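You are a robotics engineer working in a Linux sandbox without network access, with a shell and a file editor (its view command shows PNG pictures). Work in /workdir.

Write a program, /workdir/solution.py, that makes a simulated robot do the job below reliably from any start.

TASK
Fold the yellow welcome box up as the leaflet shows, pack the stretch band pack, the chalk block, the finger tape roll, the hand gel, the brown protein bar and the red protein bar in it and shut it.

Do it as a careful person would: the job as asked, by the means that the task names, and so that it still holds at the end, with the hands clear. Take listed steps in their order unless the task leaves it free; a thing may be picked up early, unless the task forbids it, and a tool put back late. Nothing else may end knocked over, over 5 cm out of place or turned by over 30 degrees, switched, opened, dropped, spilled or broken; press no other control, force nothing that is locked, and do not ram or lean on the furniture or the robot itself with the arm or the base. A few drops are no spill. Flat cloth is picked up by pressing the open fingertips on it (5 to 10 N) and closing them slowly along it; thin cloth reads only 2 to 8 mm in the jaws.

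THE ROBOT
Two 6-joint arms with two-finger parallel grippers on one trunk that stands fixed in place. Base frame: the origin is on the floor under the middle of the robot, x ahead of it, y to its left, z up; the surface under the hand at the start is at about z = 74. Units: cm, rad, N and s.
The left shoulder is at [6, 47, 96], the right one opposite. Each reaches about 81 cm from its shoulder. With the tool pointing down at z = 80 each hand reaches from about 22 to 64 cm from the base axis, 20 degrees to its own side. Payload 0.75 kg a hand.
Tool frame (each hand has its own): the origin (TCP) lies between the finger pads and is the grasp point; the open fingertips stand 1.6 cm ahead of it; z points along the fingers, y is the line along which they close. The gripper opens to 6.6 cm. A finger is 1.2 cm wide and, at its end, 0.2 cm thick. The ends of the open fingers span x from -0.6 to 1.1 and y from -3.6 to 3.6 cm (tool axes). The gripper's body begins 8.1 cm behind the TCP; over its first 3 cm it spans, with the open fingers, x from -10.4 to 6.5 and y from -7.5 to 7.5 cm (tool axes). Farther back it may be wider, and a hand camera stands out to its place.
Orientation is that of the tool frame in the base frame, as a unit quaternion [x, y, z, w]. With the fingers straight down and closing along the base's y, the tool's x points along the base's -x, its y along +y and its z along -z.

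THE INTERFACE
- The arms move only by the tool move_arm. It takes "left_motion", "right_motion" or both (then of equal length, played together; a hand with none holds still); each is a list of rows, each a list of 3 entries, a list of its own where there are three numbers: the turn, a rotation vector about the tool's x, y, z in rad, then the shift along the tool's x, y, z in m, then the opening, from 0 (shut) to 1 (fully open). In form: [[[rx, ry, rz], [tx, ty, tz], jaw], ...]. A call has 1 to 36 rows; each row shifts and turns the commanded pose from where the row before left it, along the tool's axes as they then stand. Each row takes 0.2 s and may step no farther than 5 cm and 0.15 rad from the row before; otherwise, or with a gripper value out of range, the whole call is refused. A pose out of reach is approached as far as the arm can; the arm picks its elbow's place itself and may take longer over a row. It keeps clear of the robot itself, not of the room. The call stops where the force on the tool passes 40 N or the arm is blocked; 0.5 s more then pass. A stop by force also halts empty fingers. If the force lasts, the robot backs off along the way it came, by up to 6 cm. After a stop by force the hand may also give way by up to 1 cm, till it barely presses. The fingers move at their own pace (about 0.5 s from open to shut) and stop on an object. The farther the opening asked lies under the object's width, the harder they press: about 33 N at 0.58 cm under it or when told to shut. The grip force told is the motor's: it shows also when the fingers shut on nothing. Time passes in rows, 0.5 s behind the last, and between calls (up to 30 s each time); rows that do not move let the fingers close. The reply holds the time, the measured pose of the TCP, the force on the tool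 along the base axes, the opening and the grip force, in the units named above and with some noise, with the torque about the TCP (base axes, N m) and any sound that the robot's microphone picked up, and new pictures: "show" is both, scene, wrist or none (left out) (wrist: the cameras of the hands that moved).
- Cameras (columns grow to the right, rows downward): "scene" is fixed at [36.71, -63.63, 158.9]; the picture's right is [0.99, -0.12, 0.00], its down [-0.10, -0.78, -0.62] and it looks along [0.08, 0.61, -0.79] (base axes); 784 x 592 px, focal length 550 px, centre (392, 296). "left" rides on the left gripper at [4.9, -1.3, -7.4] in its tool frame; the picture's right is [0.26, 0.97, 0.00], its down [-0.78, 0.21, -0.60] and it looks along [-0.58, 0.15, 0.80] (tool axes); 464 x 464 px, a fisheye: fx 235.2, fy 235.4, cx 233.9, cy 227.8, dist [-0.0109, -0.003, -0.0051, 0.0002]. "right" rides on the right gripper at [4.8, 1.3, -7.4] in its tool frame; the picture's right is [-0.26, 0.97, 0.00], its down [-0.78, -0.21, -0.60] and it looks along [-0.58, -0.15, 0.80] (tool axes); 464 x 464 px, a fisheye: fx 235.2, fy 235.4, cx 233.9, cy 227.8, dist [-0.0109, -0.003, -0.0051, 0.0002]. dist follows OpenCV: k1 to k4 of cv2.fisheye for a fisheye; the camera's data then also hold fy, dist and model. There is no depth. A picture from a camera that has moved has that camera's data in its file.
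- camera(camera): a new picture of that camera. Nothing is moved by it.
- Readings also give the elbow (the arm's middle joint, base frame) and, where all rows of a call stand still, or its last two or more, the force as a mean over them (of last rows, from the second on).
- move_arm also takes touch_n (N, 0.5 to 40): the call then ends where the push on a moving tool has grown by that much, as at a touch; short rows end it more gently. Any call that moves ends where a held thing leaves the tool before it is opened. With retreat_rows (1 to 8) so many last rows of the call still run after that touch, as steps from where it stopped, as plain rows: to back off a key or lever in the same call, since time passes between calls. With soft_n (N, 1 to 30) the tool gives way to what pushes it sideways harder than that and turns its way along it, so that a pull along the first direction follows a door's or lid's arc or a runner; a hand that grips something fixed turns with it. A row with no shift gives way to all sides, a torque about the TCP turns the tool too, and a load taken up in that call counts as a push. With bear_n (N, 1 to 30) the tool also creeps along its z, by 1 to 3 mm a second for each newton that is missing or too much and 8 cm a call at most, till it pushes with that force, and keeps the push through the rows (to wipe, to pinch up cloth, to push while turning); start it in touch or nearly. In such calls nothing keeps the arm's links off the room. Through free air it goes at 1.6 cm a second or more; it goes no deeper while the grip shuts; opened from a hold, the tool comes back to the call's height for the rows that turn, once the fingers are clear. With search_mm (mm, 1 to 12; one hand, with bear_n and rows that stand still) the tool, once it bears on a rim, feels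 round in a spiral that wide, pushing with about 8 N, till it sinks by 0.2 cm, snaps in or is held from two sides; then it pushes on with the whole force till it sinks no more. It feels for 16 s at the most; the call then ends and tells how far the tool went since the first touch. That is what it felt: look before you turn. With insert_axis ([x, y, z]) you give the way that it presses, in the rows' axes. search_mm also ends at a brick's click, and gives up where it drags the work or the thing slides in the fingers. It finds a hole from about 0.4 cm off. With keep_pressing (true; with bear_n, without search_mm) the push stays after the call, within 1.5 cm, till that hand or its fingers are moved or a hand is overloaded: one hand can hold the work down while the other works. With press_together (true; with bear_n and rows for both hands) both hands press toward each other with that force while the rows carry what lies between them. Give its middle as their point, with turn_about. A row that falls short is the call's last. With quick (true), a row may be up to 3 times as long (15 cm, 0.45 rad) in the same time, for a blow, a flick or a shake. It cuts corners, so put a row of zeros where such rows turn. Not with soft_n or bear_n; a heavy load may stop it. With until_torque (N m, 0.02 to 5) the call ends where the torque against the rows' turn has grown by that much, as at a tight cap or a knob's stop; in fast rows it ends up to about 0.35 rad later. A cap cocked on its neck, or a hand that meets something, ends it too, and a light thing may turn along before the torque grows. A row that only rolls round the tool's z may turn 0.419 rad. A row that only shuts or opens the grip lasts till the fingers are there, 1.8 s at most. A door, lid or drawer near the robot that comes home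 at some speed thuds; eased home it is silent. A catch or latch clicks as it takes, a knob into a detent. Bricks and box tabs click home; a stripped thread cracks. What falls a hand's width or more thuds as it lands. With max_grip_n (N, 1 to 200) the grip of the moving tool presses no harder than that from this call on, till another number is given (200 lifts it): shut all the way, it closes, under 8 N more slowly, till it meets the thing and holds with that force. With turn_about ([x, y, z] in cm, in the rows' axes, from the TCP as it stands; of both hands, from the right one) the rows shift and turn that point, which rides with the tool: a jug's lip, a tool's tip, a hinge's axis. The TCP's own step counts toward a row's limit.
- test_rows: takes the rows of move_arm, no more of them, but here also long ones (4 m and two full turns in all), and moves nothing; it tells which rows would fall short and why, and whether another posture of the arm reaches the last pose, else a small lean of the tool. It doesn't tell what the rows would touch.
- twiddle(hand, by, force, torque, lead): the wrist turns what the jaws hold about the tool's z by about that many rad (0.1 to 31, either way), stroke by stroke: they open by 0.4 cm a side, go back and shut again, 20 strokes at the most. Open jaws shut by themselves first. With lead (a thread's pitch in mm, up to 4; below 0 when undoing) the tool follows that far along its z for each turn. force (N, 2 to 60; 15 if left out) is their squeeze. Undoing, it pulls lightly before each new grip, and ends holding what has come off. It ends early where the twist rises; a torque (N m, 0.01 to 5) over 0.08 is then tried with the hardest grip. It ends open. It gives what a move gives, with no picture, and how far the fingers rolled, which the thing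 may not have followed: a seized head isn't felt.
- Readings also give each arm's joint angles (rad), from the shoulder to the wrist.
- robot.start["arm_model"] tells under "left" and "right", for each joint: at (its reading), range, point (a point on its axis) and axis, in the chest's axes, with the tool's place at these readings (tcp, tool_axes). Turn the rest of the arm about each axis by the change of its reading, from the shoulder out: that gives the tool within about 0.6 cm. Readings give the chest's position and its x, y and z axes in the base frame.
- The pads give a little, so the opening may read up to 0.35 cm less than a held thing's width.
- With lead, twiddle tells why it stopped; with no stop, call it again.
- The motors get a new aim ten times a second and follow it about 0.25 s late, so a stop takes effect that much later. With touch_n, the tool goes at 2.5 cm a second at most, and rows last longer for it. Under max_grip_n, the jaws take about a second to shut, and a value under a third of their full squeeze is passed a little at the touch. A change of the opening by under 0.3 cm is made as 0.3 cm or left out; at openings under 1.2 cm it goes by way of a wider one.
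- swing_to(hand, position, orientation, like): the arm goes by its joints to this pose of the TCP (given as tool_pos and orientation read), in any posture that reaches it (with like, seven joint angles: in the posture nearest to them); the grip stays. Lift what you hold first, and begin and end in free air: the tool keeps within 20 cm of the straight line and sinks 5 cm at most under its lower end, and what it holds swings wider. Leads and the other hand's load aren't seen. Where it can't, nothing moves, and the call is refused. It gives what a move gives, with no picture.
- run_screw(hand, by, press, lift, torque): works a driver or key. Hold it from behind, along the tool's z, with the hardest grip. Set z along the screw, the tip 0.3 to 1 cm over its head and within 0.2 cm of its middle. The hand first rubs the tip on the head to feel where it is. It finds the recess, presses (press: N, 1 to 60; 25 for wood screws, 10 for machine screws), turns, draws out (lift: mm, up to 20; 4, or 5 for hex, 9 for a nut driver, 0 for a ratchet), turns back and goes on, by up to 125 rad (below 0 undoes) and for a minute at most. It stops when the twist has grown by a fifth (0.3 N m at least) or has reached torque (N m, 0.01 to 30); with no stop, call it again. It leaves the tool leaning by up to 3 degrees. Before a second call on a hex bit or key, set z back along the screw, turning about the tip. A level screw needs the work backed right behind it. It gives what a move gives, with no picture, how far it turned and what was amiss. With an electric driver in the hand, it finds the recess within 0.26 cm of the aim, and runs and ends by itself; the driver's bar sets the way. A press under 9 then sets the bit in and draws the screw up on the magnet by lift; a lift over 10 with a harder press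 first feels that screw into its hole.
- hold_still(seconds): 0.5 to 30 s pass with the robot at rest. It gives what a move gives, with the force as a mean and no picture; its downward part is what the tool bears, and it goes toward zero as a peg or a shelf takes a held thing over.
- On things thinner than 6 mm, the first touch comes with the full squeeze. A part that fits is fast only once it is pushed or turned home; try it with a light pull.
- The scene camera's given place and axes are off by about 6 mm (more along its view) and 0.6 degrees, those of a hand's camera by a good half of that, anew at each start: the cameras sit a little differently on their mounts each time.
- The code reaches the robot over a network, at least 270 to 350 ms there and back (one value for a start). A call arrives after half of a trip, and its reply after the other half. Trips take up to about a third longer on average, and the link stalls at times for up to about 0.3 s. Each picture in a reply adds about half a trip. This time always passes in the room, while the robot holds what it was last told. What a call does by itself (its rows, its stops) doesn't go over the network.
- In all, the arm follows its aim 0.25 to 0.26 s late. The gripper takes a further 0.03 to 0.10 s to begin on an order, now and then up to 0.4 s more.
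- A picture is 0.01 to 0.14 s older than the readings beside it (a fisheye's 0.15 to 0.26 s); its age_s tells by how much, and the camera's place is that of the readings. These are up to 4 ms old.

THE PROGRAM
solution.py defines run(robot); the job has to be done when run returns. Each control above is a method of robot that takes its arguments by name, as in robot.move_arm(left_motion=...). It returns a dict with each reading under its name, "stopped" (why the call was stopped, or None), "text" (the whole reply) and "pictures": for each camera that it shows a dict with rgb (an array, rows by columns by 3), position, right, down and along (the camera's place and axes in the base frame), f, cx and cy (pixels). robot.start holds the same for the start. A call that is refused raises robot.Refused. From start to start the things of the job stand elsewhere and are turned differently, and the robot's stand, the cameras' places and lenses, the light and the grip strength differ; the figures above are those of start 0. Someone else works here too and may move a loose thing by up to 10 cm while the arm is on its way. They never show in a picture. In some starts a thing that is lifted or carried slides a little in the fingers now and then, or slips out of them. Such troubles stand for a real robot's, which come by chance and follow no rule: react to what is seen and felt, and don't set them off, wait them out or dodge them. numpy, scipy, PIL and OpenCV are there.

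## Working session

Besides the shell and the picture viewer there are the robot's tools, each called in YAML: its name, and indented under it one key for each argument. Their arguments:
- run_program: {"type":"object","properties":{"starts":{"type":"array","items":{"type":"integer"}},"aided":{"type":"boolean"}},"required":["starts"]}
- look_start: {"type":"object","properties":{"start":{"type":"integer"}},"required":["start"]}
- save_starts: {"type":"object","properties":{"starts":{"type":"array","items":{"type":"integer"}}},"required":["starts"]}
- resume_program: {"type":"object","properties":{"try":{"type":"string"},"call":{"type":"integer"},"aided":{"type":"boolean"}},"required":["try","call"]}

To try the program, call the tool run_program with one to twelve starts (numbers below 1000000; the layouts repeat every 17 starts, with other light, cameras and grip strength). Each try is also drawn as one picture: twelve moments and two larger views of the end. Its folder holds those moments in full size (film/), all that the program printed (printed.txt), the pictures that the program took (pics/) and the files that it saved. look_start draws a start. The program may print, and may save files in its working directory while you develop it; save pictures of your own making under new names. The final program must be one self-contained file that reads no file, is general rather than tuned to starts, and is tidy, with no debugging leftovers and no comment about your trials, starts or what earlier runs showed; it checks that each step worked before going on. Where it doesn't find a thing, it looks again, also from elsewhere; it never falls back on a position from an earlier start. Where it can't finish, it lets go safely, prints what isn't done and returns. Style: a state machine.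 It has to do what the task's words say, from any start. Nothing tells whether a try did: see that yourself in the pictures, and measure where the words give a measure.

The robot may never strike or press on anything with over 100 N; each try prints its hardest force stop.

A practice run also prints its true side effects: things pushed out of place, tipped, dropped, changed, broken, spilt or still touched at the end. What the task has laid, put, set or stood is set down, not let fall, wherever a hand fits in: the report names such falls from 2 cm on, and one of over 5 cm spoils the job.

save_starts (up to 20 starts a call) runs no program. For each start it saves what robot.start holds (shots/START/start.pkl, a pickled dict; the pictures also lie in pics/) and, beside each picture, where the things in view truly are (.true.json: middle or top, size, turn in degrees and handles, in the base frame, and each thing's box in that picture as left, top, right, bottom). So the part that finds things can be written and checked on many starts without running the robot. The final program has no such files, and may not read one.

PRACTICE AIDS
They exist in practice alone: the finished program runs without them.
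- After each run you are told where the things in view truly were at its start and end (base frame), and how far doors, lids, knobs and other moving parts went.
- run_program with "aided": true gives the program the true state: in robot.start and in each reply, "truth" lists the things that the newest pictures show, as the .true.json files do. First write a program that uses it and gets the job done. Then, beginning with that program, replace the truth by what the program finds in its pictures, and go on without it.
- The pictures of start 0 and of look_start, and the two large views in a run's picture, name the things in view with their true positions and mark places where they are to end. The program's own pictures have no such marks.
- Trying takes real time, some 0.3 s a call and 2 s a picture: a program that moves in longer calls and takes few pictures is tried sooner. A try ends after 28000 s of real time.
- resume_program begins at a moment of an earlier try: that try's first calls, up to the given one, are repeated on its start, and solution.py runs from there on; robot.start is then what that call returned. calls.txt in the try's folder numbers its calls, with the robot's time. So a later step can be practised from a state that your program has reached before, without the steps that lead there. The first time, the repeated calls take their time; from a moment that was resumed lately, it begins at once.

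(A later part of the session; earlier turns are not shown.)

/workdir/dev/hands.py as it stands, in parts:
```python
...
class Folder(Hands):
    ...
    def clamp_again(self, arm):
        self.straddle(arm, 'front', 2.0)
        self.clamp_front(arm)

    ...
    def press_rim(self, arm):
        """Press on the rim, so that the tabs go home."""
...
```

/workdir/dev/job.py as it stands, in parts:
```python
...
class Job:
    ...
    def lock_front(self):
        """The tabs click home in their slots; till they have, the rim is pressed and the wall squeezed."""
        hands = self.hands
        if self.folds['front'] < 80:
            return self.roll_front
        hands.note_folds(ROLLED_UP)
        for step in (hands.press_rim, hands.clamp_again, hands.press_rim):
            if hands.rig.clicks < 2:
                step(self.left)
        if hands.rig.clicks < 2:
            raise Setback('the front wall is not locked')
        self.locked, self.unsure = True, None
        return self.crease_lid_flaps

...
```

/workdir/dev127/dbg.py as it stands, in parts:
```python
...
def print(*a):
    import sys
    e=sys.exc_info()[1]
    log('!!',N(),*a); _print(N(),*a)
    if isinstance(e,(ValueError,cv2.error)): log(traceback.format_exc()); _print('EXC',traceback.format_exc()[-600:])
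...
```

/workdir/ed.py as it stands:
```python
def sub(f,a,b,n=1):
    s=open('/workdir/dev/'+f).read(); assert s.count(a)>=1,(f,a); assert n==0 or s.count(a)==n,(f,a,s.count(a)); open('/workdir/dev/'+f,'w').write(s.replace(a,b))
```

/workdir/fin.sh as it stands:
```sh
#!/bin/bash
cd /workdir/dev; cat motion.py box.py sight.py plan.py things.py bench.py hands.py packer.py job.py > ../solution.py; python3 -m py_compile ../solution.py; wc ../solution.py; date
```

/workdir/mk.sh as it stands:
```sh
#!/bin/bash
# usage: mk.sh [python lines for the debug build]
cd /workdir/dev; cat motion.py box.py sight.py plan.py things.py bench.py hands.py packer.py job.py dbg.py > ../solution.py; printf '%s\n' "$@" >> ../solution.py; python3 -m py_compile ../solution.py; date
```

View /workdir/v/a.png

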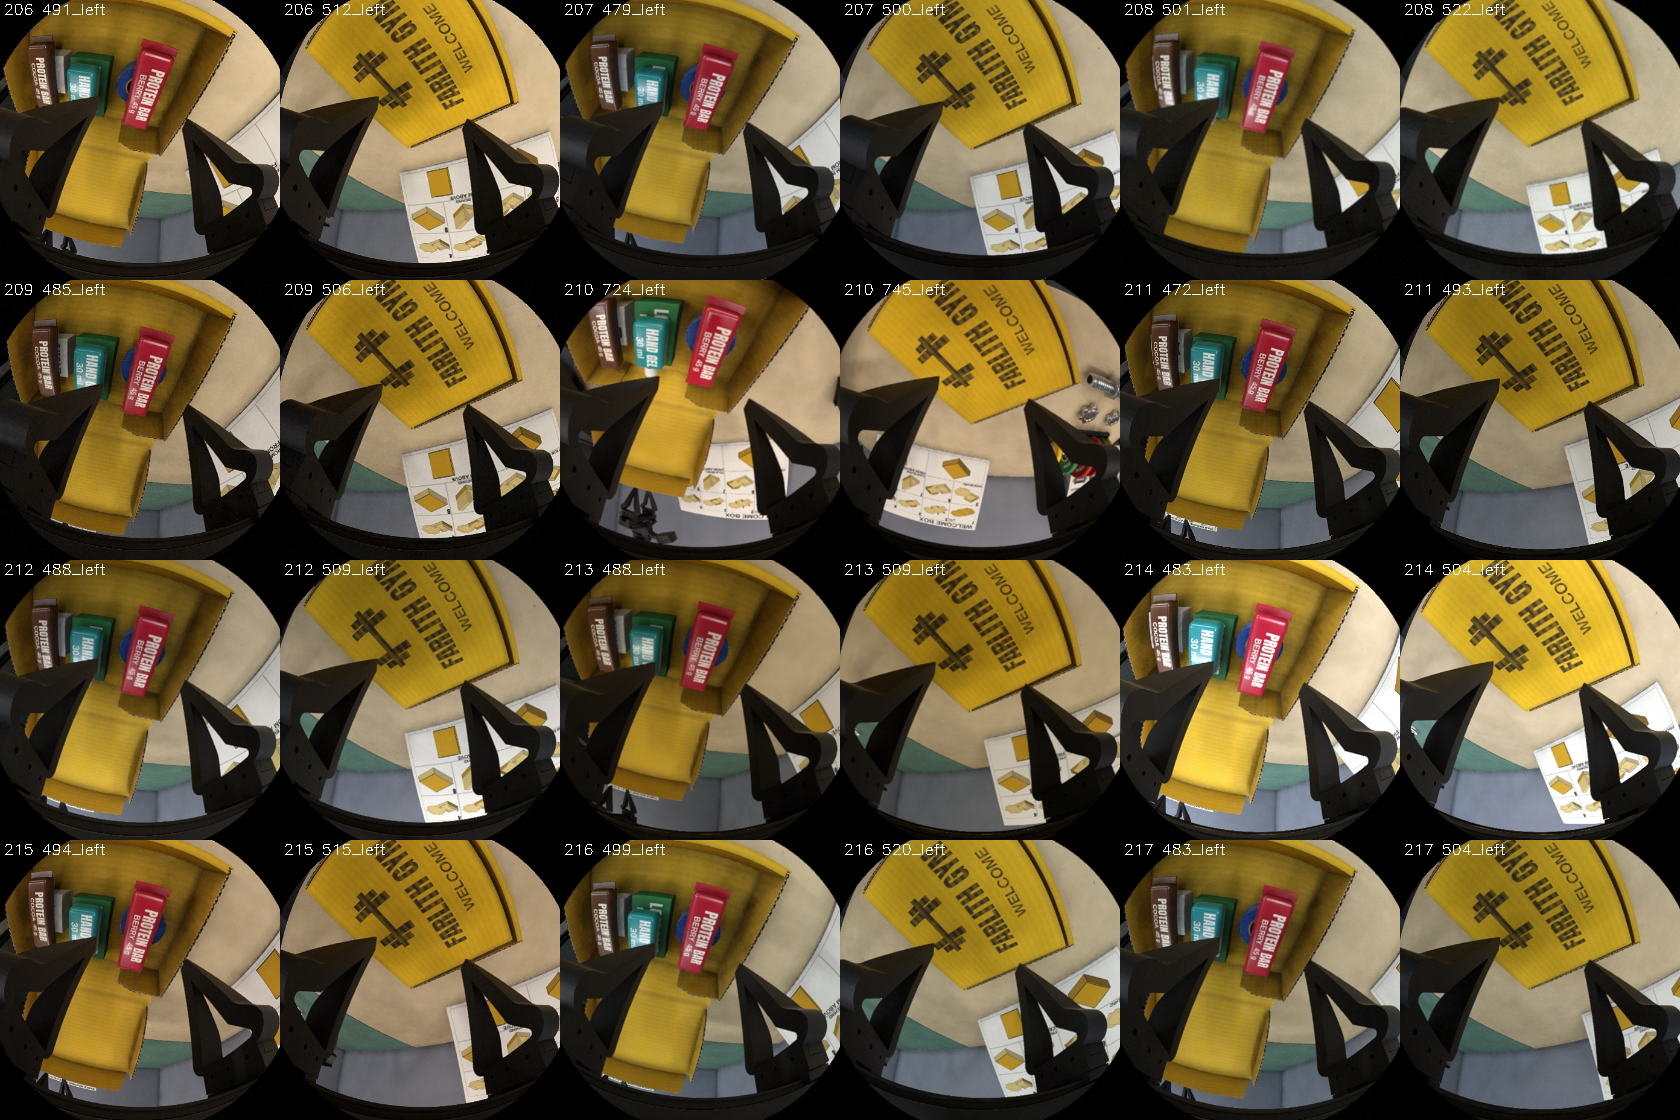

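View /workdir/runs/131_start215/film.png

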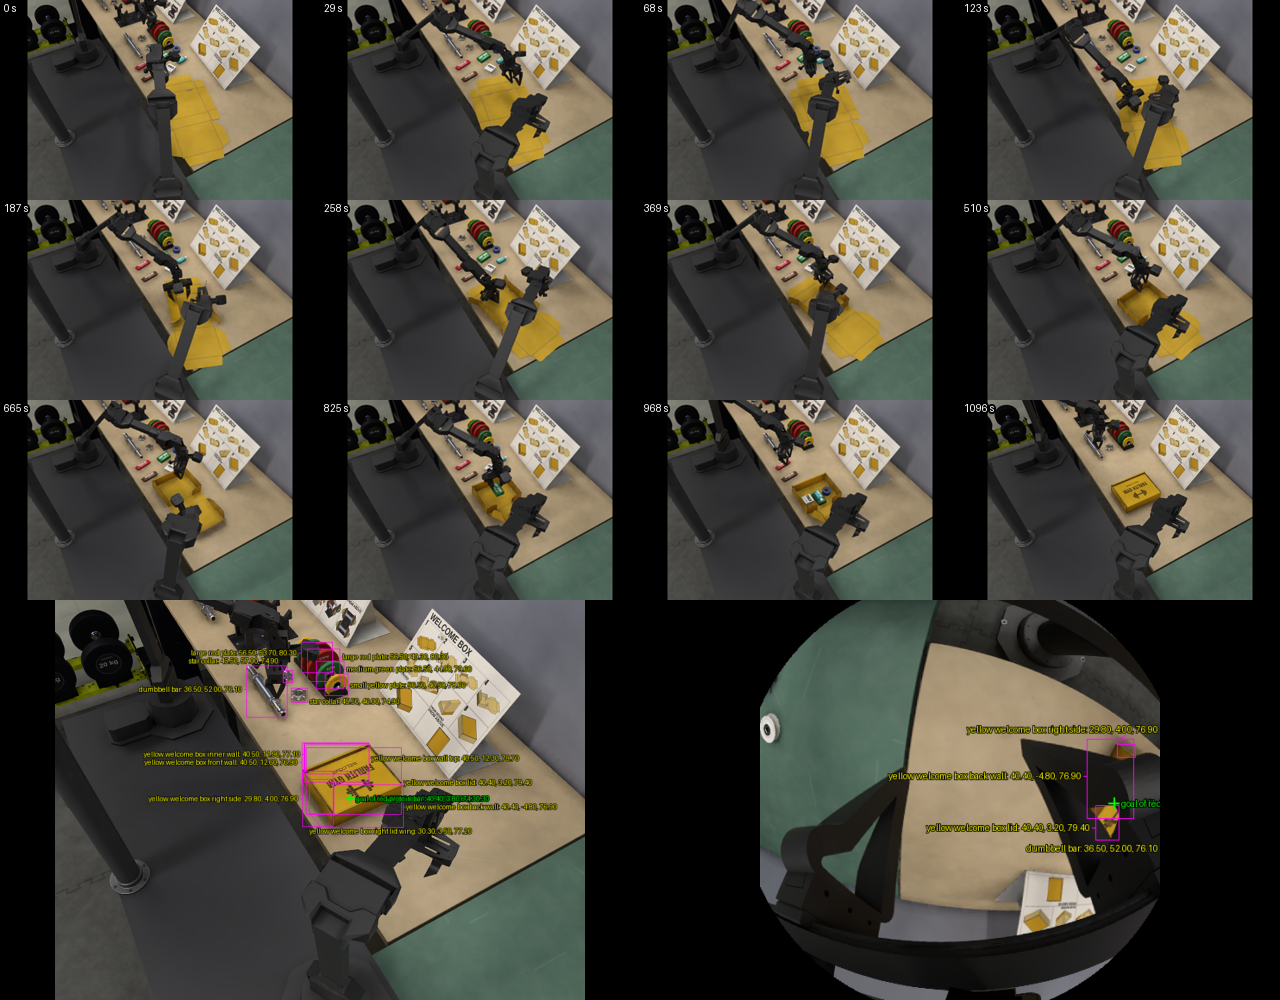

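```bash
cd /workdir && cat > rim.py <<'EOF'
import sys,glob,re
for pat in sys.argv[1:]:
  for f in sorted(glob.glob(f'runs/{pat}_*/dbg.txt')):
    out=[];mark='';last=None;on=False
    for l in open(f):
        if 'MARK' in l:
            mark=l.split()[2]
            if mark.startswith('roll_front'): on=True
        if not on: continue
        if 'click' in l and 'heard' in l: out.append('C%d@%s'%(l.count('click'),mark[:4]))
        if ' press_rim' in l and (not out or out[-1]!='P'): out.append('P')
        m=re.search(r' rim=(\d+)',l)
        if m and m.group(1)!=last: last=m.group(1); out.append('%s@%s'%(last,mark[:5]+mark[-1]))
    print(f[5:-8],' '.join(out))
EOF
python3 rim.py 121 122 123 124 125 126 127
```

```text
121_start6 6@roll_t 5@roll_t 78@roll_t P C2@lock P 86@creass
122_start6 
123_start180 3@roll_t 77@roll_t P C2@lock P 85@creass 84@creas3
123_start181 1@roll_t 77@roll_t P C2@lock P 88@creass 87@creass 86@creas3
123_start182 3@roll_t 77@roll_t P C2@lock P 86@creass 85@creas3
123_start183 5@roll_t C2@roll 80@roll_t 81@creas3 82@raisek
123_start184 
123_start185 2@roll_t 77@roll_t P C2@lock P 86@creass 85@creas3 84@raisek 86@shut_d
123_start186 
123_start187 4@roll_t 77@roll_t P C2@lock P 86@creass 85@creass
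123_start23 6@roll_t 76@roll_t P C2@lock P 85@creass 84@creass
123_start40 
123_start57 6@roll_t 78@roll_t P C2@lock P 86@creass 85@creass
123_start74 6@roll_t 77@roll_t P C2@lock P 85@creass 84@creass 85@creas2
125_start108 6@roll_t 77@roll_t P C2@lock P 85@creass 84@creass
125_start184 2@roll_t 76@roll_t P C2@lock P 85@creass 84@creass 83@creas3
125_start186 1@roll_t 78@roll_t P C2@lock P 86@creass 85@creass
125_start23 7@roll_t 6@roll_t C2@roll 80@roll_t 81@shut_2
125_start40 6@roll_t 76@roll_t P C2@lock P 85@creass
125_start57 4@roll_t 70@roll_t P 76@lock_t P C2@lock P 86@creass 85@creass
125_start74 5@roll_t 79@roll_t P C2@lock P 85@creass 84@creass 85@shut_d
125_start91 5@roll_t 4@roll_t 78@roll_t P C2@lock P 86@creass 85@creass
126_start11 
126_start3 
126_start6 
127_start125 6@roll_t 77@roll_t P C2@lock P 86@creass 85@creass
127_start188 3@roll_t 77@roll_t P C2@lock P 85@creass 84@creas3
127_start189 3@roll_t 77@roll_t P C2@lock P 86@creass 85@creass 84@raisek
127_start190 3@roll_t 70@roll_t P 76@lock_t P C2@lock P 85@creass 84@creass 83@shut_d
127_start191 3@roll_t 78@roll_t P C2@lock P 87@creass 86@creass 85@raisek
127_start192 3@roll_t 76@roll_t P C2@lock P 85@creass 84@creas3
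127_start194 3@roll_t 78@roll_t P C2@lock P 86@creass 85@creas3
127_start23 6@roll_t 76@roll_t P C2@lock P 85@creass 84@creass
127_start40 4@roll_t 77@roll_t P C2@lock P 85@creass 84@creass
127_start57 6@roll_t 77@roll_t P C2@lock P 86@creass 85@creass
```

```bash
cd /workdir && python3 - <<'EOF'
from ed import sub
sub('job.py','''        """The tabs click home in their slots; till they have, the rim is pressed and the wall squeezed."""''','''        """The rim is pressed down; if both tabs have not clicked home by then, the wall is squeezed and pressed again."""''')
sub('job.py','''        for step in (hands.press_rim, hands.clamp_again, hands.press_rim):
            if hands.rig.clicks < 2:
                step(self.left)
''','''        hands.press_rim(self.left)
        if hands.rig.clicks < 2:
            hands.clamp_again(self.left)
            hands.press_rim(self.left)
''')
EOF
grep -n "MARK lock_front" runs/123_start183/dbg.txt runs/125_start23/dbg.txt; ./mk.sh "RESUME=('125_start23','lock_front')" "STOP_AT='crease_lid_flaps'" "SHOW_IN=('lock_front',)"; awk 'length>125' dev/job.py
```

```text
runs/123_start183/dbg.txt:195:== MARK lock_front #257 t=652
runs/125_start23/dbg.txt:287:== MARK lock_front #425 t=1027
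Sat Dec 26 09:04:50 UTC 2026
```

```bash
cd /workdir && ./mk.sh "RESUME=('123_start183','lock_front')" "STOP_AT='crease_lid_flaps'" "SHOW_IN=('lock_front',)"
```

```text
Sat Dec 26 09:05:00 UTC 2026
```

resume_program:
  try: "123_start183"
  call: 257
  aided: true

```text
start 183: the program ran to its end; ended at 666 s after 8 calls; force stops 0; side effects: none; picture: runs/132_start183/film.png
truly, at the start (base frame, cm): yellow welcome box middle [40.7, -0.6, 74.1], turned -170.0 degrees; stretch band pack middle [47.5, 32.7, 75.0], turned -12.0 degrees; yellow welcome box inside top [40.7, -0.8, 74.3], turned -170.0 degrees; chalk block middle [47.0, 25.0, 75.1], turned -93.0 degrees; finger tape roll middle [56.8, 32.7, 75.2], turned -96.0 degrees; hand gel middle [59.8, 21.4, 75.0], turned -12.0 degrees; brown protein bar middle [33.4, 25.0, 74.9], turned 11.0 degrees; red protein bar middle [33.7, 34.6, 74.9], turned 9.0 degrees; star collar middle [45.5, 46.0, 74.9], turned -56.0 degrees; small yellow plate middle [56.5, 40.5, 78.6], turned 0.0 degrees; medium green plate middle [56.5, 44.9, 79.6], turned 0.0 degrees; yellow welcome box right side middle [27.4, -2.9, 74.1], turned to 0.0 degrees (shut 90.0, open 0.0); dumbbell bar middle [36.5, 52.0, 76.1], turned 89.0 degrees; large red plate middle [56.5, 49.3, 80.3], turned 0.0 degrees; yellow welcome box right front ear middle [25.5, 8.2, 74.1], turned to -0.0 degrees (shut 90.0, open 0.0); large red plate middle [56.5, 53.7, 80.3], turned 0.0 degrees
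truly, at the end (base frame, cm): yellow welcome box middle [40.4, -5.7, 74.2], turned -169.0 degrees; stretch band pack middle [47.5, 32.7, 75.0], turned -12.0 degrees; yellow welcome box inside top [40.4, -5.9, 74.3], turned -169.0 degrees; chalk block middle [47.0, 25.0, 75.1], turned -93.0 degrees; finger tape roll middle [56.8, 32.7, 75.2], turned -96.0 degrees; hand gel middle [59.8, 21.4, 75.0], turned -12.0 degrees; brown protein bar middle [33.4, 25.0, 74.9], turned 11.0 degrees; red protein bar middle [33.7, 34.6, 74.9], turned 9.0 degrees; yellow welcome box wall top middle [38.8, 2.5, 79.7], turned to 87.8 degrees (shut 90.0, open 0.0); yellow welcome box inner wall middle [38.9, 2.1, 77.0], turned to 91.5 degrees (shut 90.0, open 0.0); yellow welcome box front wall middle [38.8, 2.8, 76.9], turned to 89.5 degrees (shut 90.0, open 0.0); yellow welcome box left side middle [50.8, -3.7, 76.9], turned to 91.3 degrees (shut 90.0, open 0.0); yellow welcome box right side middle [30.0, -7.8, 76.9], turned to 90.0 degrees (shut 90.0, open 0.0); yellow welcome box left back ear middle [49.5, -12.5, 76.8], turned to 88.7 degrees (shut 90.0, open 0.0); yellow welcome box right back ear middle [34.4, -15.5, 76.9], turned to 88.0 degrees (shut 90.0, open 0.0); yellow welcome box right lid wing middle [32.6, -30.3, 74.2], turned to 0.3 degrees (shut 90.0, open 0.0)
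truly, parts that move: yellow welcome box right side turns from 90 (shut) to 0 (open) degrees: 0 at the start, 0 to 147.4 on the way, 90 at the end; yellow welcome box right front ear turns from 90 (shut) to 0 (open) degrees: -0 at the start, -30 to 150 on the way, 89.6 at the end; yellow welcome box right lid wing turns from 90 (shut) to 0 (open) degrees: 0 at the start, 0 to 0.5 on the way, 0.3 at the end; yellow welcome box lid flap turns from 90 (shut) to 0 (open) degrees: 0 at the start, 0 to 0.5 on the way, 0.4 at the end; yellow welcome box lid turns from 90 (shut) to 0 (open) degrees: 0 at the start, 0 to 0.1 on the way, -0 at the end; yellow welcome box right back ear turns from 90 (shut) to 0 (open) degrees: 0 at the start, -30 to 149.2 on the way, 88 at the end; yellow welcome box back wall turns from 90 (shut) to 0 (open) degrees: -0 at the start, -0.1 to 0.2 on the way, 0.1 at the end; yellow welcome box front wall turns from 90 (shut) to 0 (open) degrees: -0 at the start, -0.1 to 90.5 on the way, 89.5 at the end
```

```bash
cd /workdir && cut -c1-190 runs/132_start183/dbg.txt
```

```text
== MARK lock_front #257 t=652
#259   V [40.33 -5.11] 11.5 q 0.88 {} T 40.5 -5.9 11/0 fbe=89 fs=91 front=90 inner=99 nbe=88 nfe=90 ns=90 rim=80
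#260 press_rim l d [-0.1   0.11  0.13] F [-0. -1.  2.] op 0.00 T 40.5 -5.9 11/0 fbe=89 fs=91 front=90 inner=99 nbe=88 nfe=90 ns=90 rim=80
#263 press_rim l d [ 0.07 -0.11  0.14] F [ 5. -7. 26.] op 0.00 T 40.5 -5.9 11/1 fbe=89 fs=91 front=90 inner=92 nbe=88 nfe=90 ns=90 rim=88
#264 press_rim l d [-0.07  0.12 -0.22] F [-1. -1. -4.] op 0.00 T 40.4 -5.7 11/0 fbe=89 fs=91 front=90 inner=92 nbe=88 nfe=90 ns=90 rim=88
== MARK crease_lid_flaps #265 t=666
```

```bash
cd /workdir && ./fin.sh && diff solution.py solution_131.py; cp solution.py solution_133.py; rm -rf dev133; cp -r dev dev133
```

```text
  2156  12850 106703 ../solution.py
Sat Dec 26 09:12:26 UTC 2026
2078c2078
<         """The rim is pressed down; if both tabs have not clicked home by then, the wall is squeezed and pressed again."""
---
>         """The tabs click home in their slots; till they have, the rim is pressed and the wall squeezed."""
2083,2086c2083,2085
<         hands.press_rim(self.left)
<         if hands.rig.clicks < 2:
<             hands.clamp_again(self.left)
<             hands.press_rim(self.left)
---
>         for step in (hands.press_rim, hands.clamp_again, hands.press_rim):
>             if hands.rig.clicks < 2:
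>                 step(self.left)
```

run_program:
  starts: [218,219,220,221,222,223,224,225,226,227,228,229]

```text
start 218: the program ran to its end; ended at 1172 s after 489 calls; force stops 0; side effects: none; picture: runs/133_start218/film.png
truly, at the start (base frame, cm): yellow welcome box middle [44.4, -2.9, 74.1], turned -168.0 degrees; stretch band pack middle [45.8, 32.7, 75.0], turned -11.0 degrees; yellow welcome box inside top [44.4, -3.0, 74.3], turned -168.0 degrees; chalk block middle [45.2, 23.0, 75.1], turned -72.0 degrees; finger tape roll middle [58.2, 30.2, 75.2], turned -73.0 degrees; hand gel middle [61.4, 20.6, 75.0], turned -16.0 degrees; brown protein bar middle [33.4, 24.6, 74.9], turned 20.0 degrees; red protein bar middle [33.3, 34.0, 74.9], turned 11.0 degrees; yellow welcome box right side middle [31.2, -5.7, 74.1], turned to 0.0 degrees (shut 90.0, open 0.0); yellow welcome box right front ear middle [28.9, 5.4, 74.1], turned to -0.0 degrees (shut 90.0, open 0.0); yellow welcome box front wall middle [42.0, 8.3, 74.1], turned to -0.0 degrees (shut 90.0, open 0.0); yellow welcome box right back ear middle [33.6, -16.7, 74.1], turned to 0.0 degrees (shut 90.0, open 0.0); yellow welcome box wall top middle [41.3, 11.3, 74.1], turned to -0.0 degrees (shut 90.0, open 0.0); yellow welcome box back wall middle [46.7, -14.0, 74.1], turned to -0.0 degrees (shut 90.0, open 0.0); yellow welcome box inner wall middle [40.7, 14.3, 74.1], turned to -0.0 degrees (shut 90.0, open 0.0); yellow welcome box left side middle [57.5, -0.1, 74.1], turned to 0.0 degrees (shut 90.0, open 0.0)
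truly, at the end (base frame, cm): yellow welcome box inside top [40.9, 4.1, 74.3], turned -180.0 degrees; yellow welcome box wall top middle [40.8, 12.7, 79.7], turned to 84.7 degrees (shut 90.0, open 0.0); yellow welcome box front wall middle [40.8, 13.0, 76.9], turned to 89.5 degrees (shut 90.0, open 0.0); star collar middle [45.5, 46.0, 74.9], turned -56.0 degrees; dumbbell bar middle [36.5, 52.0, 76.1], turned 89.0 degrees; yellow welcome box inner wall middle [40.8, 12.3, 77.0], turned to 94.5 degrees (shut 90.0, open 0.0); yellow welcome box lid flap middle [40.8, 11.8, 76.7], turned to 85.4 degrees (shut 90.0, open 0.0); small yellow plate middle [56.5, 40.5, 78.6], turned 0.0 degrees; medium green plate middle [56.5, 44.9, 79.6], turned 0.0 degrees; yellow welcome box right side middle [30.2, 4.3, 76.9], turned to 89.9 degrees (shut 90.0, open 0.0); large red plate middle [56.5, 49.3, 80.3], turned 0.0 degrees; yellow welcome box right lid wing middle [30.7, 3.8, 77.2], turned to 91.7 degrees (shut 90.0, open 0.0); yellow welcome box lid middle [40.9, 3.6, 79.3], turned to 94.5 degrees (shut 90.0, open 0.0); yellow welcome box back wall middle [40.9, -4.4, 76.9], turned to 87.8 degrees (shut 90.0, open 0.0); star collar middle [45.5, 57.0, 74.9], turned -90.0 degrees; large red plate middle [56.5, 53.7, 80.3], turned 0.0 degrees
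truly, parts that move: yellow welcome box right side turns from 90 (shut) to 0 (open) degrees: 0 at the start, 0 to 152.9 on the way, 89.9 at the end; yellow welcome box right front ear turns from 90 (shut) to 0 (open) degrees: -0 at the start, -52 to 149.8 on the way, 89.6 at the end; yellow welcome box front wall turns from 90 (shut) to 0 (open) degrees: -0 at the start, -0.1 to 90.4 on the way, 89.5 at the end; yellow welcome box right back ear turns from 90 (shut) to 0 (open) degrees: 0 at the start, -51.9 to 149.8 on the way, 89.5 at the end; yellow welcome box wall top turns from 90 (shut) to 0 (open) degrees: -0 at the start, -0 to 97.6 on the way, 84.7 at the end; yellow welcome box back wall turns from 90 (shut) to 0 (open) degrees: -0 at the start, -0.1 to 90.5 on the way, 87.8 at the end; yellow welcome box inner wall turns from 90 (shut) to 0 (open) degrees: -0 at the start, -0 to 109.8 on the way, 94.5 at the end; yellow welcome box left side turns from 90 (shut) to 0 (open) degrees: 0 at the start, 0 to 148 on the way, 89.7 at the end
pack: an arm was stopped: stopped in row 9 (left hand): the held thing left the tool; the commanded pose is now the measured one
The box is folded, packed and shut.

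start 219: the program ran to its end; ended at 1086 s after 442 calls; force stops 0; side effects: none; picture: runs/133_start219/film.png
truly, at the start (base frame, cm): yellow welcome box middle [43.1, -2.2, 74.1], turned 180.0 degrees; stretch band pack middle [49.1, 32.2, 75.0], turned -7.0 degrees; yellow welcome box inside top [43.1, -2.4, 74.3], turned 180.0 degrees; chalk block middle [47.5, 23.5, 75.1], turned -77.0 degrees; finger tape roll middle [59.0, 34.5, 75.2], turned -85.0 degrees; hand gel middle [59.7, 23.9, 75.0], turned 19.0 degrees; brown protein bar middle [33.2, 21.9, 74.9], turned 8.0 degrees; red protein bar middle [33.4, 32.0, 74.9], turned 13.0 degrees; dumbbell bar middle [36.5, 52.0, 76.1], turned 89.0 degrees; yellow welcome box right side middle [29.7, -2.2, 74.1], turned to 0.0 degrees (shut 90.0, open 0.0); star collar middle [45.5, 46.0, 74.9], turned -56.0 degrees; medium green plate middle [56.5, 44.9, 79.6], turned 0.0 degrees; large red plate middle [56.5, 49.3, 80.3], turned 0.0 degrees; yellow welcome box right back ear middle [29.7, -13.5, 74.1], turned to 0.0 degrees (shut 90.0, open 0.0); small yellow plate middle [56.5, 40.5, 78.6], turned 0.0 degrees; yellow welcome box right front ear middle [29.8, 9.0, 74.1], turned to -0.0 degrees (shut 90.0, open 0.0)
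truly, at the end (base frame, cm): yellow welcome box inside top [41.3, 4.0, 74.3], turned -180.0 degrees; yellow welcome box wall top middle [41.3, 12.5, 79.7], turned to 86.0 degrees (shut 90.0, open 0.0); star collar middle [45.5, 46.0, 74.9], turned -56.0 degrees; yellow welcome box front wall middle [41.3, 12.8, 76.9], turned to 89.5 degrees (shut 90.0, open 0.0); dumbbell bar middle [36.5, 52.0, 76.1], turned 89.0 degrees; yellow welcome box inner wall middle [41.3, 12.1, 77.0], turned to 94.2 degrees (shut 90.0, open 0.0); yellow welcome box lid flap middle [41.3, 11.7, 77.1], turned to 85.8 degrees (shut 90.0, open 0.0); small yellow plate middle [56.5, 40.5, 78.6], turned 0.0 degrees; medium green plate middle [56.5, 44.9, 79.6], turned 0.0 degrees; large red plate middle [56.5, 49.3, 80.3], turned 0.0 degrees; yellow welcome box right side middle [30.6, 4.1, 76.9], turned to 89.8 degrees (shut 90.0, open 0.0); yellow welcome box right lid wing middle [31.1, 3.7, 77.4], turned to 90.6 degrees (shut 90.0, open 0.0); yellow welcome box lid middle [41.3, 3.4, 79.5], turned to 93.0 degrees (shut 90.0, open 0.0); yellow welcome box back wall middle [41.3, -4.6, 76.9], turned to 87.8 degrees (shut 90.0, open 0.0); star collar middle [45.5, 57.0, 74.9], turned -90.0 degrees; large red plate middle [56.5, 53.7, 80.3], turned 0.0 degrees
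truly, parts that move: yellow welcome box right side turns from 90 (shut) to 0 (open) degrees: 0 at the start, 0 to 152.5 on the way, 89.8 at the end; yellow welcome box right back ear turns from 90 (shut) to 0 (open) degrees: 0 at the start, -50.4 to 148.7 on the way, 89.5 at the end; yellow welcome box right front ear turns from 90 (shut) to 0 (open) degrees: -0 at the start, -50.4 to 150.1 on the way, 89.6 at the end; yellow welcome box right lid wing turns from 90 (shut) to 0 (open) degrees: 0 at the start, 0 to 154.3 on the way, 90.6 at the end; yellow welcome box lid flap turns from 90 (shut) to 0 (open) degrees: 0 at the start, 0 to 117.4 on the way, 85.8 at the end; yellow welcome box lid turns from 90 (shut) to 0 (open) degrees: 0 at the start, 0 to 93 on the way, 93 at the end; yellow welcome box back wall turns from 90 (shut) to 0 (open) degrees: -0 at the start, -0.2 to 90.5 on the way, 87.8 at the end; yellow welcome box front wall turns from 90 (shut) to 0 (open) degrees: -0 at the start, -0.1 to 90.4 on the way, 89.5 at the end
The box is folded, packed and shut.

start 220: the program ran to its end; ended at 1138 s after 462 calls; force stops 0; side effects: none; picture: runs/133_start220/film.png
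truly, at the start (base frame, cm): yellow welcome box middle [44.6, -0.1, 74.1], turned -163.0 degrees; stretch band pack middle [49.7, 33.5, 75.0], turned 4.0 degrees; yellow welcome box inside top [44.6, -0.3, 74.3], turned -163.0 degrees; chalk block middle [45.5, 26.5, 75.1], turned -96.0 degrees; finger tape roll middle [59.8, 29.1, 75.2], turned -82.0 degrees; hand gel middle [54.5, 22.5, 75.0], turned 5.0 degrees; brown protein bar middle [33.7, 23.1, 74.9], turned 20.0 degrees; red protein bar middle [35.0, 31.8, 74.9], turned -14.0 degrees; yellow welcome box right side middle [31.7, -4.0, 74.1], turned to 0.0 degrees (shut 90.0, open 0.0); star collar middle [45.5, 46.0, 74.9], turned -56.0 degrees; yellow welcome box right front ear middle [28.5, 6.8, 74.1], turned to -0.0 degrees (shut 90.0, open 0.0); small yellow plate middle [56.5, 40.5, 78.6], turned 0.0 degrees; medium green plate middle [56.5, 44.9, 79.6], turned 0.0 degrees; yellow welcome box front wall middle [41.3, 10.8, 74.1], turned to -0.0 degrees (shut 90.0, open 0.0); large red plate middle [56.5, 49.3, 80.3], turned 0.0 degrees; dumbbell bar middle [36.5, 52.0, 76.1], turned 89.0 degrees
truly, at the end (base frame, cm): yellow welcome box inside top [41.1, 4.5, 74.3], turned 179.0 degrees; yellow welcome box wall top middle [41.4, 13.0, 79.7], turned to 84.6 degrees (shut 90.0, open 0.0); yellow welcome box front wall middle [41.4, 13.3, 76.9], turned to 89.5 degrees (shut 90.0, open 0.0); yellow welcome box inner wall middle [41.3, 12.6, 77.0], turned to 94.7 degrees (shut 90.0, open 0.0); star collar middle [45.5, 46.0, 74.9], turned -56.0 degrees; dumbbell bar middle [36.5, 52.0, 76.1], turned 89.0 degrees; yellow welcome box lid flap middle [41.3, 12.2, 76.7], turned to 85.4 degrees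 (shut 90.0, open 0.0); small yellow plate middle [56.5, 40.5, 78.6], turned 0.0 degrees; medium green plate middle [56.5, 44.9, 79.6], turned 0.0 degrees; yellow welcome box right side middle [30.5, 4.9, 76.9], turned to 89.8 degrees (shut 90.0, open 0.0); yellow welcome box right lid wing middle [31.1, 4.5, 77.2], turned to 93.5 degrees (shut 90.0, open 0.0); large red plate middle [56.5, 49.3, 80.3], turned 0.0 degrees; yellow welcome box lid middle [41.1, 4.0, 79.3], turned to 94.4 degrees (shut 90.0, open 0.0); star collar middle [45.5, 57.0, 74.9], turned -90.0 degrees; yellow welcome box back wall middle [40.9, -4.1, 76.9], turned to 87.9 degrees (shut 90.0, open 0.0); large red plate middle [56.5, 53.7, 80.3], turned 0.0 degrees
truly, parts that move: yellow welcome box right side turns from 90 (shut) to 0 (open) degrees: 0 at the start, 0 to 151.7 on the way, 89.8 at the end; yellow welcome box right front ear turns from 90 (shut) to 0 (open) degrees: -0 at the start, -47.7 to 149.5 on the way, 89.6 at the end; yellow welcome box front wall turns from 90 (shut) to 0 (open) degrees: -0 at the start, -0.1 to 90 on the way, 89.5 at the end; yellow welcome box right lid wing turns from 90 (shut) to 0 (open) degrees: 0 at the start, 0 to 158.6 on the way, 93.5 at the end; yellow welcome box right back ear turns from 90 (shut) to 0 (open) degrees: 0 at the start, -47.7 to 148.8 on the way, 89.5 at the end; yellow welcome box lid turns from 90 (shut) to 0 (open) degrees: 0 at the start, -1.1 to 94.4 on the way, 94.4 at the end; yellow welcome box back wall turns from 90 (shut) to 0 (open) degrees: -0 at the start, -0.1 to 90.4 on the way, 87.9 at the end; yellow welcome box wall top turns from 90 (shut) to 0 (open) degrees: -0 at the start, -0 to 97.3 on the way, 84.6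 at the end
The box is folded, packed and shut.

start 221: the program ran to its end; ended at 1058 s after 433 calls; force stops 0; side effects: none; picture: runs/133_start221/film.png
truly, at the start (base frame, cm): yellow welcome box middle [43.5, -4.7, 74.1], turned 175.0 degrees; stretch band pack middle [49.8, 33.3, 75.0], turned 0.0 degrees; yellow welcome box inside top [43.4, -4.9, 74.3], turned 175.0 degrees; chalk block middle [46.4, 23.7, 75.1], turned -64.0 degrees; finger tape roll middle [63.5, 34.5, 75.2], turned -74.0 degrees; hand gel middle [57.1, 26.1, 75.0], turned -20.0 degrees; brown protein bar middle [32.9, 22.7, 74.9], turned -3.0 degrees; red protein bar middle [36.6, 33.2, 74.9], turned -24.0 degrees; yellow welcome box right side middle [30.1, -3.5, 74.1], turned to 0.0 degrees (shut 90.0, open 0.0); yellow welcome box right front ear middle [31.2, 7.7, 74.1], turned to -0.0 degrees (shut 90.0, open 0.0); yellow welcome box right back ear middle [29.1, -14.7, 74.1], turned to 0.0 degrees (shut 90.0, open 0.0); yellow welcome box front wall middle [44.6, 6.6, 74.1], turned to -0.0 degrees (shut 90.0, open 0.0); yellow welcome box wall top middle [44.8, 9.7, 74.1], turned to -0.0 degrees (shut 90.0, open 0.0); yellow welcome box inner wall middle [45.1, 12.7, 74.1], turned to -0.0 degrees (shut 90.0, open 0.0); yellow welcome box back wall middle [42.4, -16.1, 74.1], turned to -0.0 degrees (shut 90.0, open 0.0); yellow welcome box right lid wing middle [29.0, -26.1, 74.1], turned to 0.0 degrees (shut 90.0, open 0.0)
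truly, at the end (base frame, cm): yellow welcome box inside top [41.0, 3.5, 74.3], turned -179.0 degrees; yellow welcome box wall top middle [40.9, 12.1, 79.7], turned to 84.7 degrees (shut 90.0, open 0.0); star collar middle [45.5, 46.0, 74.9], turned -56.0 degrees; dumbbell bar middle [36.5, 52.0, 76.1], turned 89.0 degrees; yellow welcome box front wall middle [40.8, 12.4, 76.9], turned to 89.5 degrees (shut 90.0, open 0.0); yellow welcome box inner wall middle [40.9, 11.7, 77.0], turned to 94.5 degrees (shut 90.0, open 0.0); yellow welcome box lid flap middle [40.9, 11.2, 77.3], turned to 87.5 degrees (shut 90.0, open 0.0); small yellow plate middle [56.5, 40.5, 78.6], turned 0.0 degrees; medium green plate middle [56.5, 44.9, 79.6], turned 0.0 degrees; large red plate middle [56.5, 49.3, 80.3], turned 0.0 degrees; yellow welcome box back wall middle [41.1, -5.1, 76.9], turned to 87.7 degrees (shut 90.0, open 0.0); yellow welcome box right lid wing middle [30.8, 3.2, 77.5], turned to 90.5 degrees (shut 90.0, open 0.0); yellow welcome box right side middle [30.3, 3.6, 76.9], turned to 90.1 degrees (shut 90.0, open 0.0); yellow welcome box lid middle [41.0, 3.0, 79.7], turned to 92.2 degrees (shut 90.0, open 0.0); star collar middle [45.5, 57.0, 74.9], turned -90.0 degrees; large red plate middle [56.5, 53.7, 80.3], turned 0.0 degrees
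truly, parts that move: yellow welcome box right side turns from 90 (shut) to 0 (open) degrees: 0 at the start, 0 to 156.1 on the way, 90.1 at the end; yellow welcome box right front ear turns from 90 (shut) to 0 (open) degrees: -0 at the start, -62.7 to 150.1 on the way, 89.6 at the end; yellow welcome box right back ear turns from 90 (shut) to 0 (open) degrees: 0 at the start, -62.7 to 150 on the way, 89.5 at the end; yellow welcome box front wall turns from 90 (shut) to 0 (open) degrees: -0 at the start, -0.1 to 90 on the way, 89.5 at the end; yellow welcome box wall top turns from 90 (shut) to 0 (open) degrees: -0 at the start, -0 to 97.4 on the way, 84.7 at the end; yellow welcome box inner wall turns from 90 (shut) to 0 (open) degrees: -0 at the start, -0 to 109.5 on the way, 94.5 at the end; yellow welcome box back wall turns from 90 (shut) to 0 (open) degrees: -0 at the start, -0.1 to 90.5 on the way, 87.7 at the end; yellow welcome box right lid wing turns from 90 (shut) to 0 (open) degrees: 0 at the start, 0 to 153.8 on the way, 90.5 at the end
The box is folded, packed and shut.

start 222: the program ran to its end; ended at 1129 s after 462 calls; force stops 0; side effects: none; picture: runs/133_start222/film.png
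truly, at the start (base frame, cm): yellow welcome box middle [39.5, -3.4, 74.1], turned -168.0 degrees; stretch band pack middle [46.1, 37.8, 75.0], turned -4.0 degrees; yellow welcome box inside top [39.6, -3.6, 74.3], turned -168.0 degrees; chalk block middle [45.5, 25.7, 75.1], turned -115.0 degrees; finger tape roll middle [57.6, 28.9, 75.2], turned -113.0 degrees; hand gel middle [54.5, 21.0, 75.0], turned 3.0 degrees; brown protein bar middle [34.0, 22.1, 74.9], turned 14.0 degrees; red protein bar middle [34.3, 32.2, 74.9], turned -16.0 degrees; yellow welcome box right side middle [26.4, -6.3, 74.1], turned to 0.0 degrees (shut 90.0, open 0.0); yellow welcome box front wall middle [37.1, 7.8, 74.1], turned to -0.0 degrees (shut 90.0, open 0.0); yellow welcome box right front ear middle [24.0, 4.7, 74.1], turned to -0.0 degrees (shut 90.0, open 0.0); yellow welcome box wall top middle [36.5, 10.8, 74.1], turned to -0.0 degrees (shut 90.0, open 0.0); yellow welcome box back wall middle [42.0, -14.6, 74.1], turned to -0.0 degrees (shut 90.0, open 0.0); medium green plate middle [56.5, 44.9, 79.6], turned 0.0 degrees; small yellow plate middle [56.5, 40.5, 78.6], turned 0.0 degrees; star collar middle [45.5, 46.0, 74.9], turned -56.0 degrees
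truly, at the end (base frame, cm): yellow welcome box inside top [40.9, 5.3, 74.3], turned 179.0 degrees; yellow welcome box wall top middle [41.0, 13.9, 79.7], turned to 84.3 degrees (shut 90.0, open 0.0); yellow welcome box front wall middle [41.0, 14.2, 76.9], turned to 89.5 degrees (shut 90.0, open 0.0); star collar middle [45.5, 46.0, 74.9], turned -56.0 degrees; dumbbell bar middle [36.5, 52.0, 76.1], turned 89.0 degrees; yellow welcome box inner wall middle [41.0, 13.5, 77.0], turned to 94.9 degrees (shut 90.0, open 0.0); yellow welcome box lid flap middle [41.0, 13.0, 76.7], turned to 85.5 degrees (shut 90.0, open 0.0); small yellow plate middle [56.5, 40.5, 78.6], turned 0.0 degrees; medium green plate middle [56.5, 44.9, 79.6], turned 0.0 degrees; yellow welcome box right side middle [30.2, 5.6, 76.9], turned to 90.0 degrees (shut 90.0, open 0.0); yellow welcome box right lid wing middle [30.7, 5.2, 77.2], turned to 91.1 degrees (shut 90.0, open 0.0); large red plate middle [56.5, 49.3, 80.3], turned 0.0 degrees; yellow welcome box lid middle [40.9, 4.8, 79.3], turned to 94.3 degrees (shut 90.0, open 0.0); yellow welcome box back wall middle [40.8, -3.2, 76.9], turned to 88.0 degrees (shut 90.0, open 0.0); large red plate middle [56.5, 53.7, 80.3], turned 0.0 degrees; yellow welcome box left side middle [51.6, 5.4, 76.9], turned to 89.7 degrees (shut 90.0, open 0.0)
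truly, parts that move: yellow welcome box right side turns from 90 (shut) to 0 (open) degrees: 0 at the start, 0 to 152.7 on the way, 90 at the end; yellow welcome box front wall turns from 90 (shut) to 0 (open) degrees: -0 at the start, -0.1 to 90.5 on the way, 89.5 at the end; yellow welcome box right front ear turns from 90 (shut) to 0 (open) degrees: -0 at the start, -51.3 to 150.1 on the way, 89.6 at the end; yellow welcome box wall top turns from 90 (shut) to 0 (open) degrees: -0 at the start, -0 to 97.8 on the way, 84.3 at the end; yellow welcome box back wall turns from 90 (shut) to 0 (open) degrees: -0 at the start, -0.1 to 90.4 on the way, 88 at the end; yellow welcome box inner wall turns from 90 (shut) to 0 (open) degrees: -0 at the start, -0 to 108.4 on the way, 94.9 at the end; yellow welcome box right back ear turns from 90 (shut) to 0 (open) degrees: 0 at the start, -51.2 to 149 on the way, 89.5 at the end; yellow welcome box right lid wing turns from 90 (shut) to 0 (open) degrees: 0 at the start, 0 to 154.9 on the way, 91.1 at the end
The box is folded, packed and shut.

start 223: the program ran to its end; ended at 1086 s after 439 calls; force stops 0; side effects: none; picture: runs/133_start223/film.png
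truly, at the start (base frame, cm): yellow welcome box middle [42.3, -2.7, 74.1], turned -162.0 degrees; stretch band pack middle [48.1, 33.9, 75.0], turned -21.0 degrees; yellow welcome box inside top [42.3, -2.8, 74.3], turned -162.0 degrees; chalk block middle [46.2, 24.3, 75.1], turned -89.0 degrees; finger tape roll middle [62.1, 32.2, 75.2], turned -65.0 degrees; hand gel middle [55.4, 22.6, 75.0], turned -15.0 degrees; brown protein bar middle [33.9, 21.5, 74.9], turned 15.0 degrees; red protein bar middle [35.2, 31.1, 74.9], turned 14.0 degrees; yellow welcome box right front ear middle [26.1, 3.9, 74.1], turned to -0.0 degrees (shut 90.0, open 0.0); yellow welcome box right side middle [29.5, -6.8, 74.1], turned to 0.0 degrees (shut 90.0, open 0.0); yellow welcome box front wall middle [38.8, 8.2, 74.1], turned to -0.0 degrees (shut 90.0, open 0.0); yellow welcome box wall top middle [37.8, 11.1, 74.1], turned to -0.0 degrees (shut 90.0, open 0.0); yellow welcome box inner wall middle [36.9, 14.0, 74.1], turned to -0.0 degrees (shut 90.0, open 0.0); yellow welcome box right back ear middle [33.0, -17.5, 74.1], turned to 0.0 degrees (shut 90.0, open 0.0); yellow welcome box back wall middle [45.8, -13.6, 74.1], turned to -0.0 degrees (shut 90.0, open 0.0); yellow welcome box left front ear middle [51.6, 12.2, 74.1], turned to -0.0 degrees (shut 90.0, open 0.0)
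truly, at the end (base frame, cm): yellow welcome box inside top [40.6, 3.7, 74.3], turned -180.0 degrees; yellow welcome box wall top middle [40.6, 12.2, 79.7], turned to 84.8 degrees (shut 90.0, open 0.0); star collar middle [45.5, 46.0, 74.9], turned -56.0 degrees; yellow welcome box front wall middle [40.6, 12.5, 76.9], turned to 89.5 degrees (shut 90.0, open 0.0); dumbbell bar middle [36.5, 52.0, 76.1], turned 89.0 degrees; yellow welcome box inner wall middle [40.6, 11.8, 77.0], turned to 94.5 degrees (shut 90.0, open 0.0); yellow welcome box lid flap middle [40.6, 11.4, 77.4], turned to 87.6 degrees (shut 90.0, open 0.0); small yellow plate middle [56.5, 40.5, 78.6], turned 0.0 degrees; medium green plate middle [56.5, 44.9, 79.6], turned 0.0 degrees; large red plate middle [56.5, 49.3, 80.3], turned 0.0 degrees; yellow welcome box back wall middle [40.6, -4.9, 76.9], turned to 87.7 degrees (shut 90.0, open 0.0); yellow welcome box right lid wing middle [30.4, 3.5, 77.5], turned to 91.1 degrees (shut 90.0, open 0.0); yellow welcome box right side middle [29.9, 3.8, 76.9], turned to 89.7 degrees (shut 90.0, open 0.0); yellow welcome box lid middle [40.6, 3.1, 79.7], turned to 92.1 degrees (shut 90.0, open 0.0); star collar middle [45.5, 57.0, 74.9], turned -90.0 degrees; large red plate middle [56.5, 53.7, 80.3], turned 0.0 degrees
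truly, parts that move: yellow welcome box right front ear turns from 90 (shut) to 0 (open) degrees: -0 at the start, -43.4 to 149.8 on the way, 89.6 at the end; yellow welcome box right side turns from 90 (shut) to 0 (open) degrees: 0 at the start, 0 to 150.6 on the way, 89.7 at the end; yellow welcome box front wall turns from 90 (shut) to 0 (open) degrees: -0 at the start, -0.1 to 90.1 on the way, 89.5 at the end; yellow welcome box wall top turns from 90 (shut) to 0 (open) degrees: -0 at the start, -0 to 97.5 on the way, 84.8 at the end; yellow welcome box inner wall turns from 90 (shut) to 0 (open) degrees: -0 at the start, -0 to 109.7 on the way, 94.5 at the end; yellow welcome box right back ear turns from 90 (shut) to 0 (open) degrees: 0 at the start, -43.3 to 147.8 on the way, 89.5 at the end; yellow welcome box back wall turns from 90 (shut) to 0 (open) degrees: -0 at the start, -0.1 to 90.5 on the way, 87.7 at the end; yellow welcome box left front ear turns from 90 (shut) to 0 (open) degrees: -0 at the start, -34.1 to 150.3 on the way, 89.6 at the end
The box is folded, packed and shut.

start 224: the program ran to its end; ended at 1119 s after 458 calls; force stops 0; side effects: none; picture: runs/133_start224/film.png
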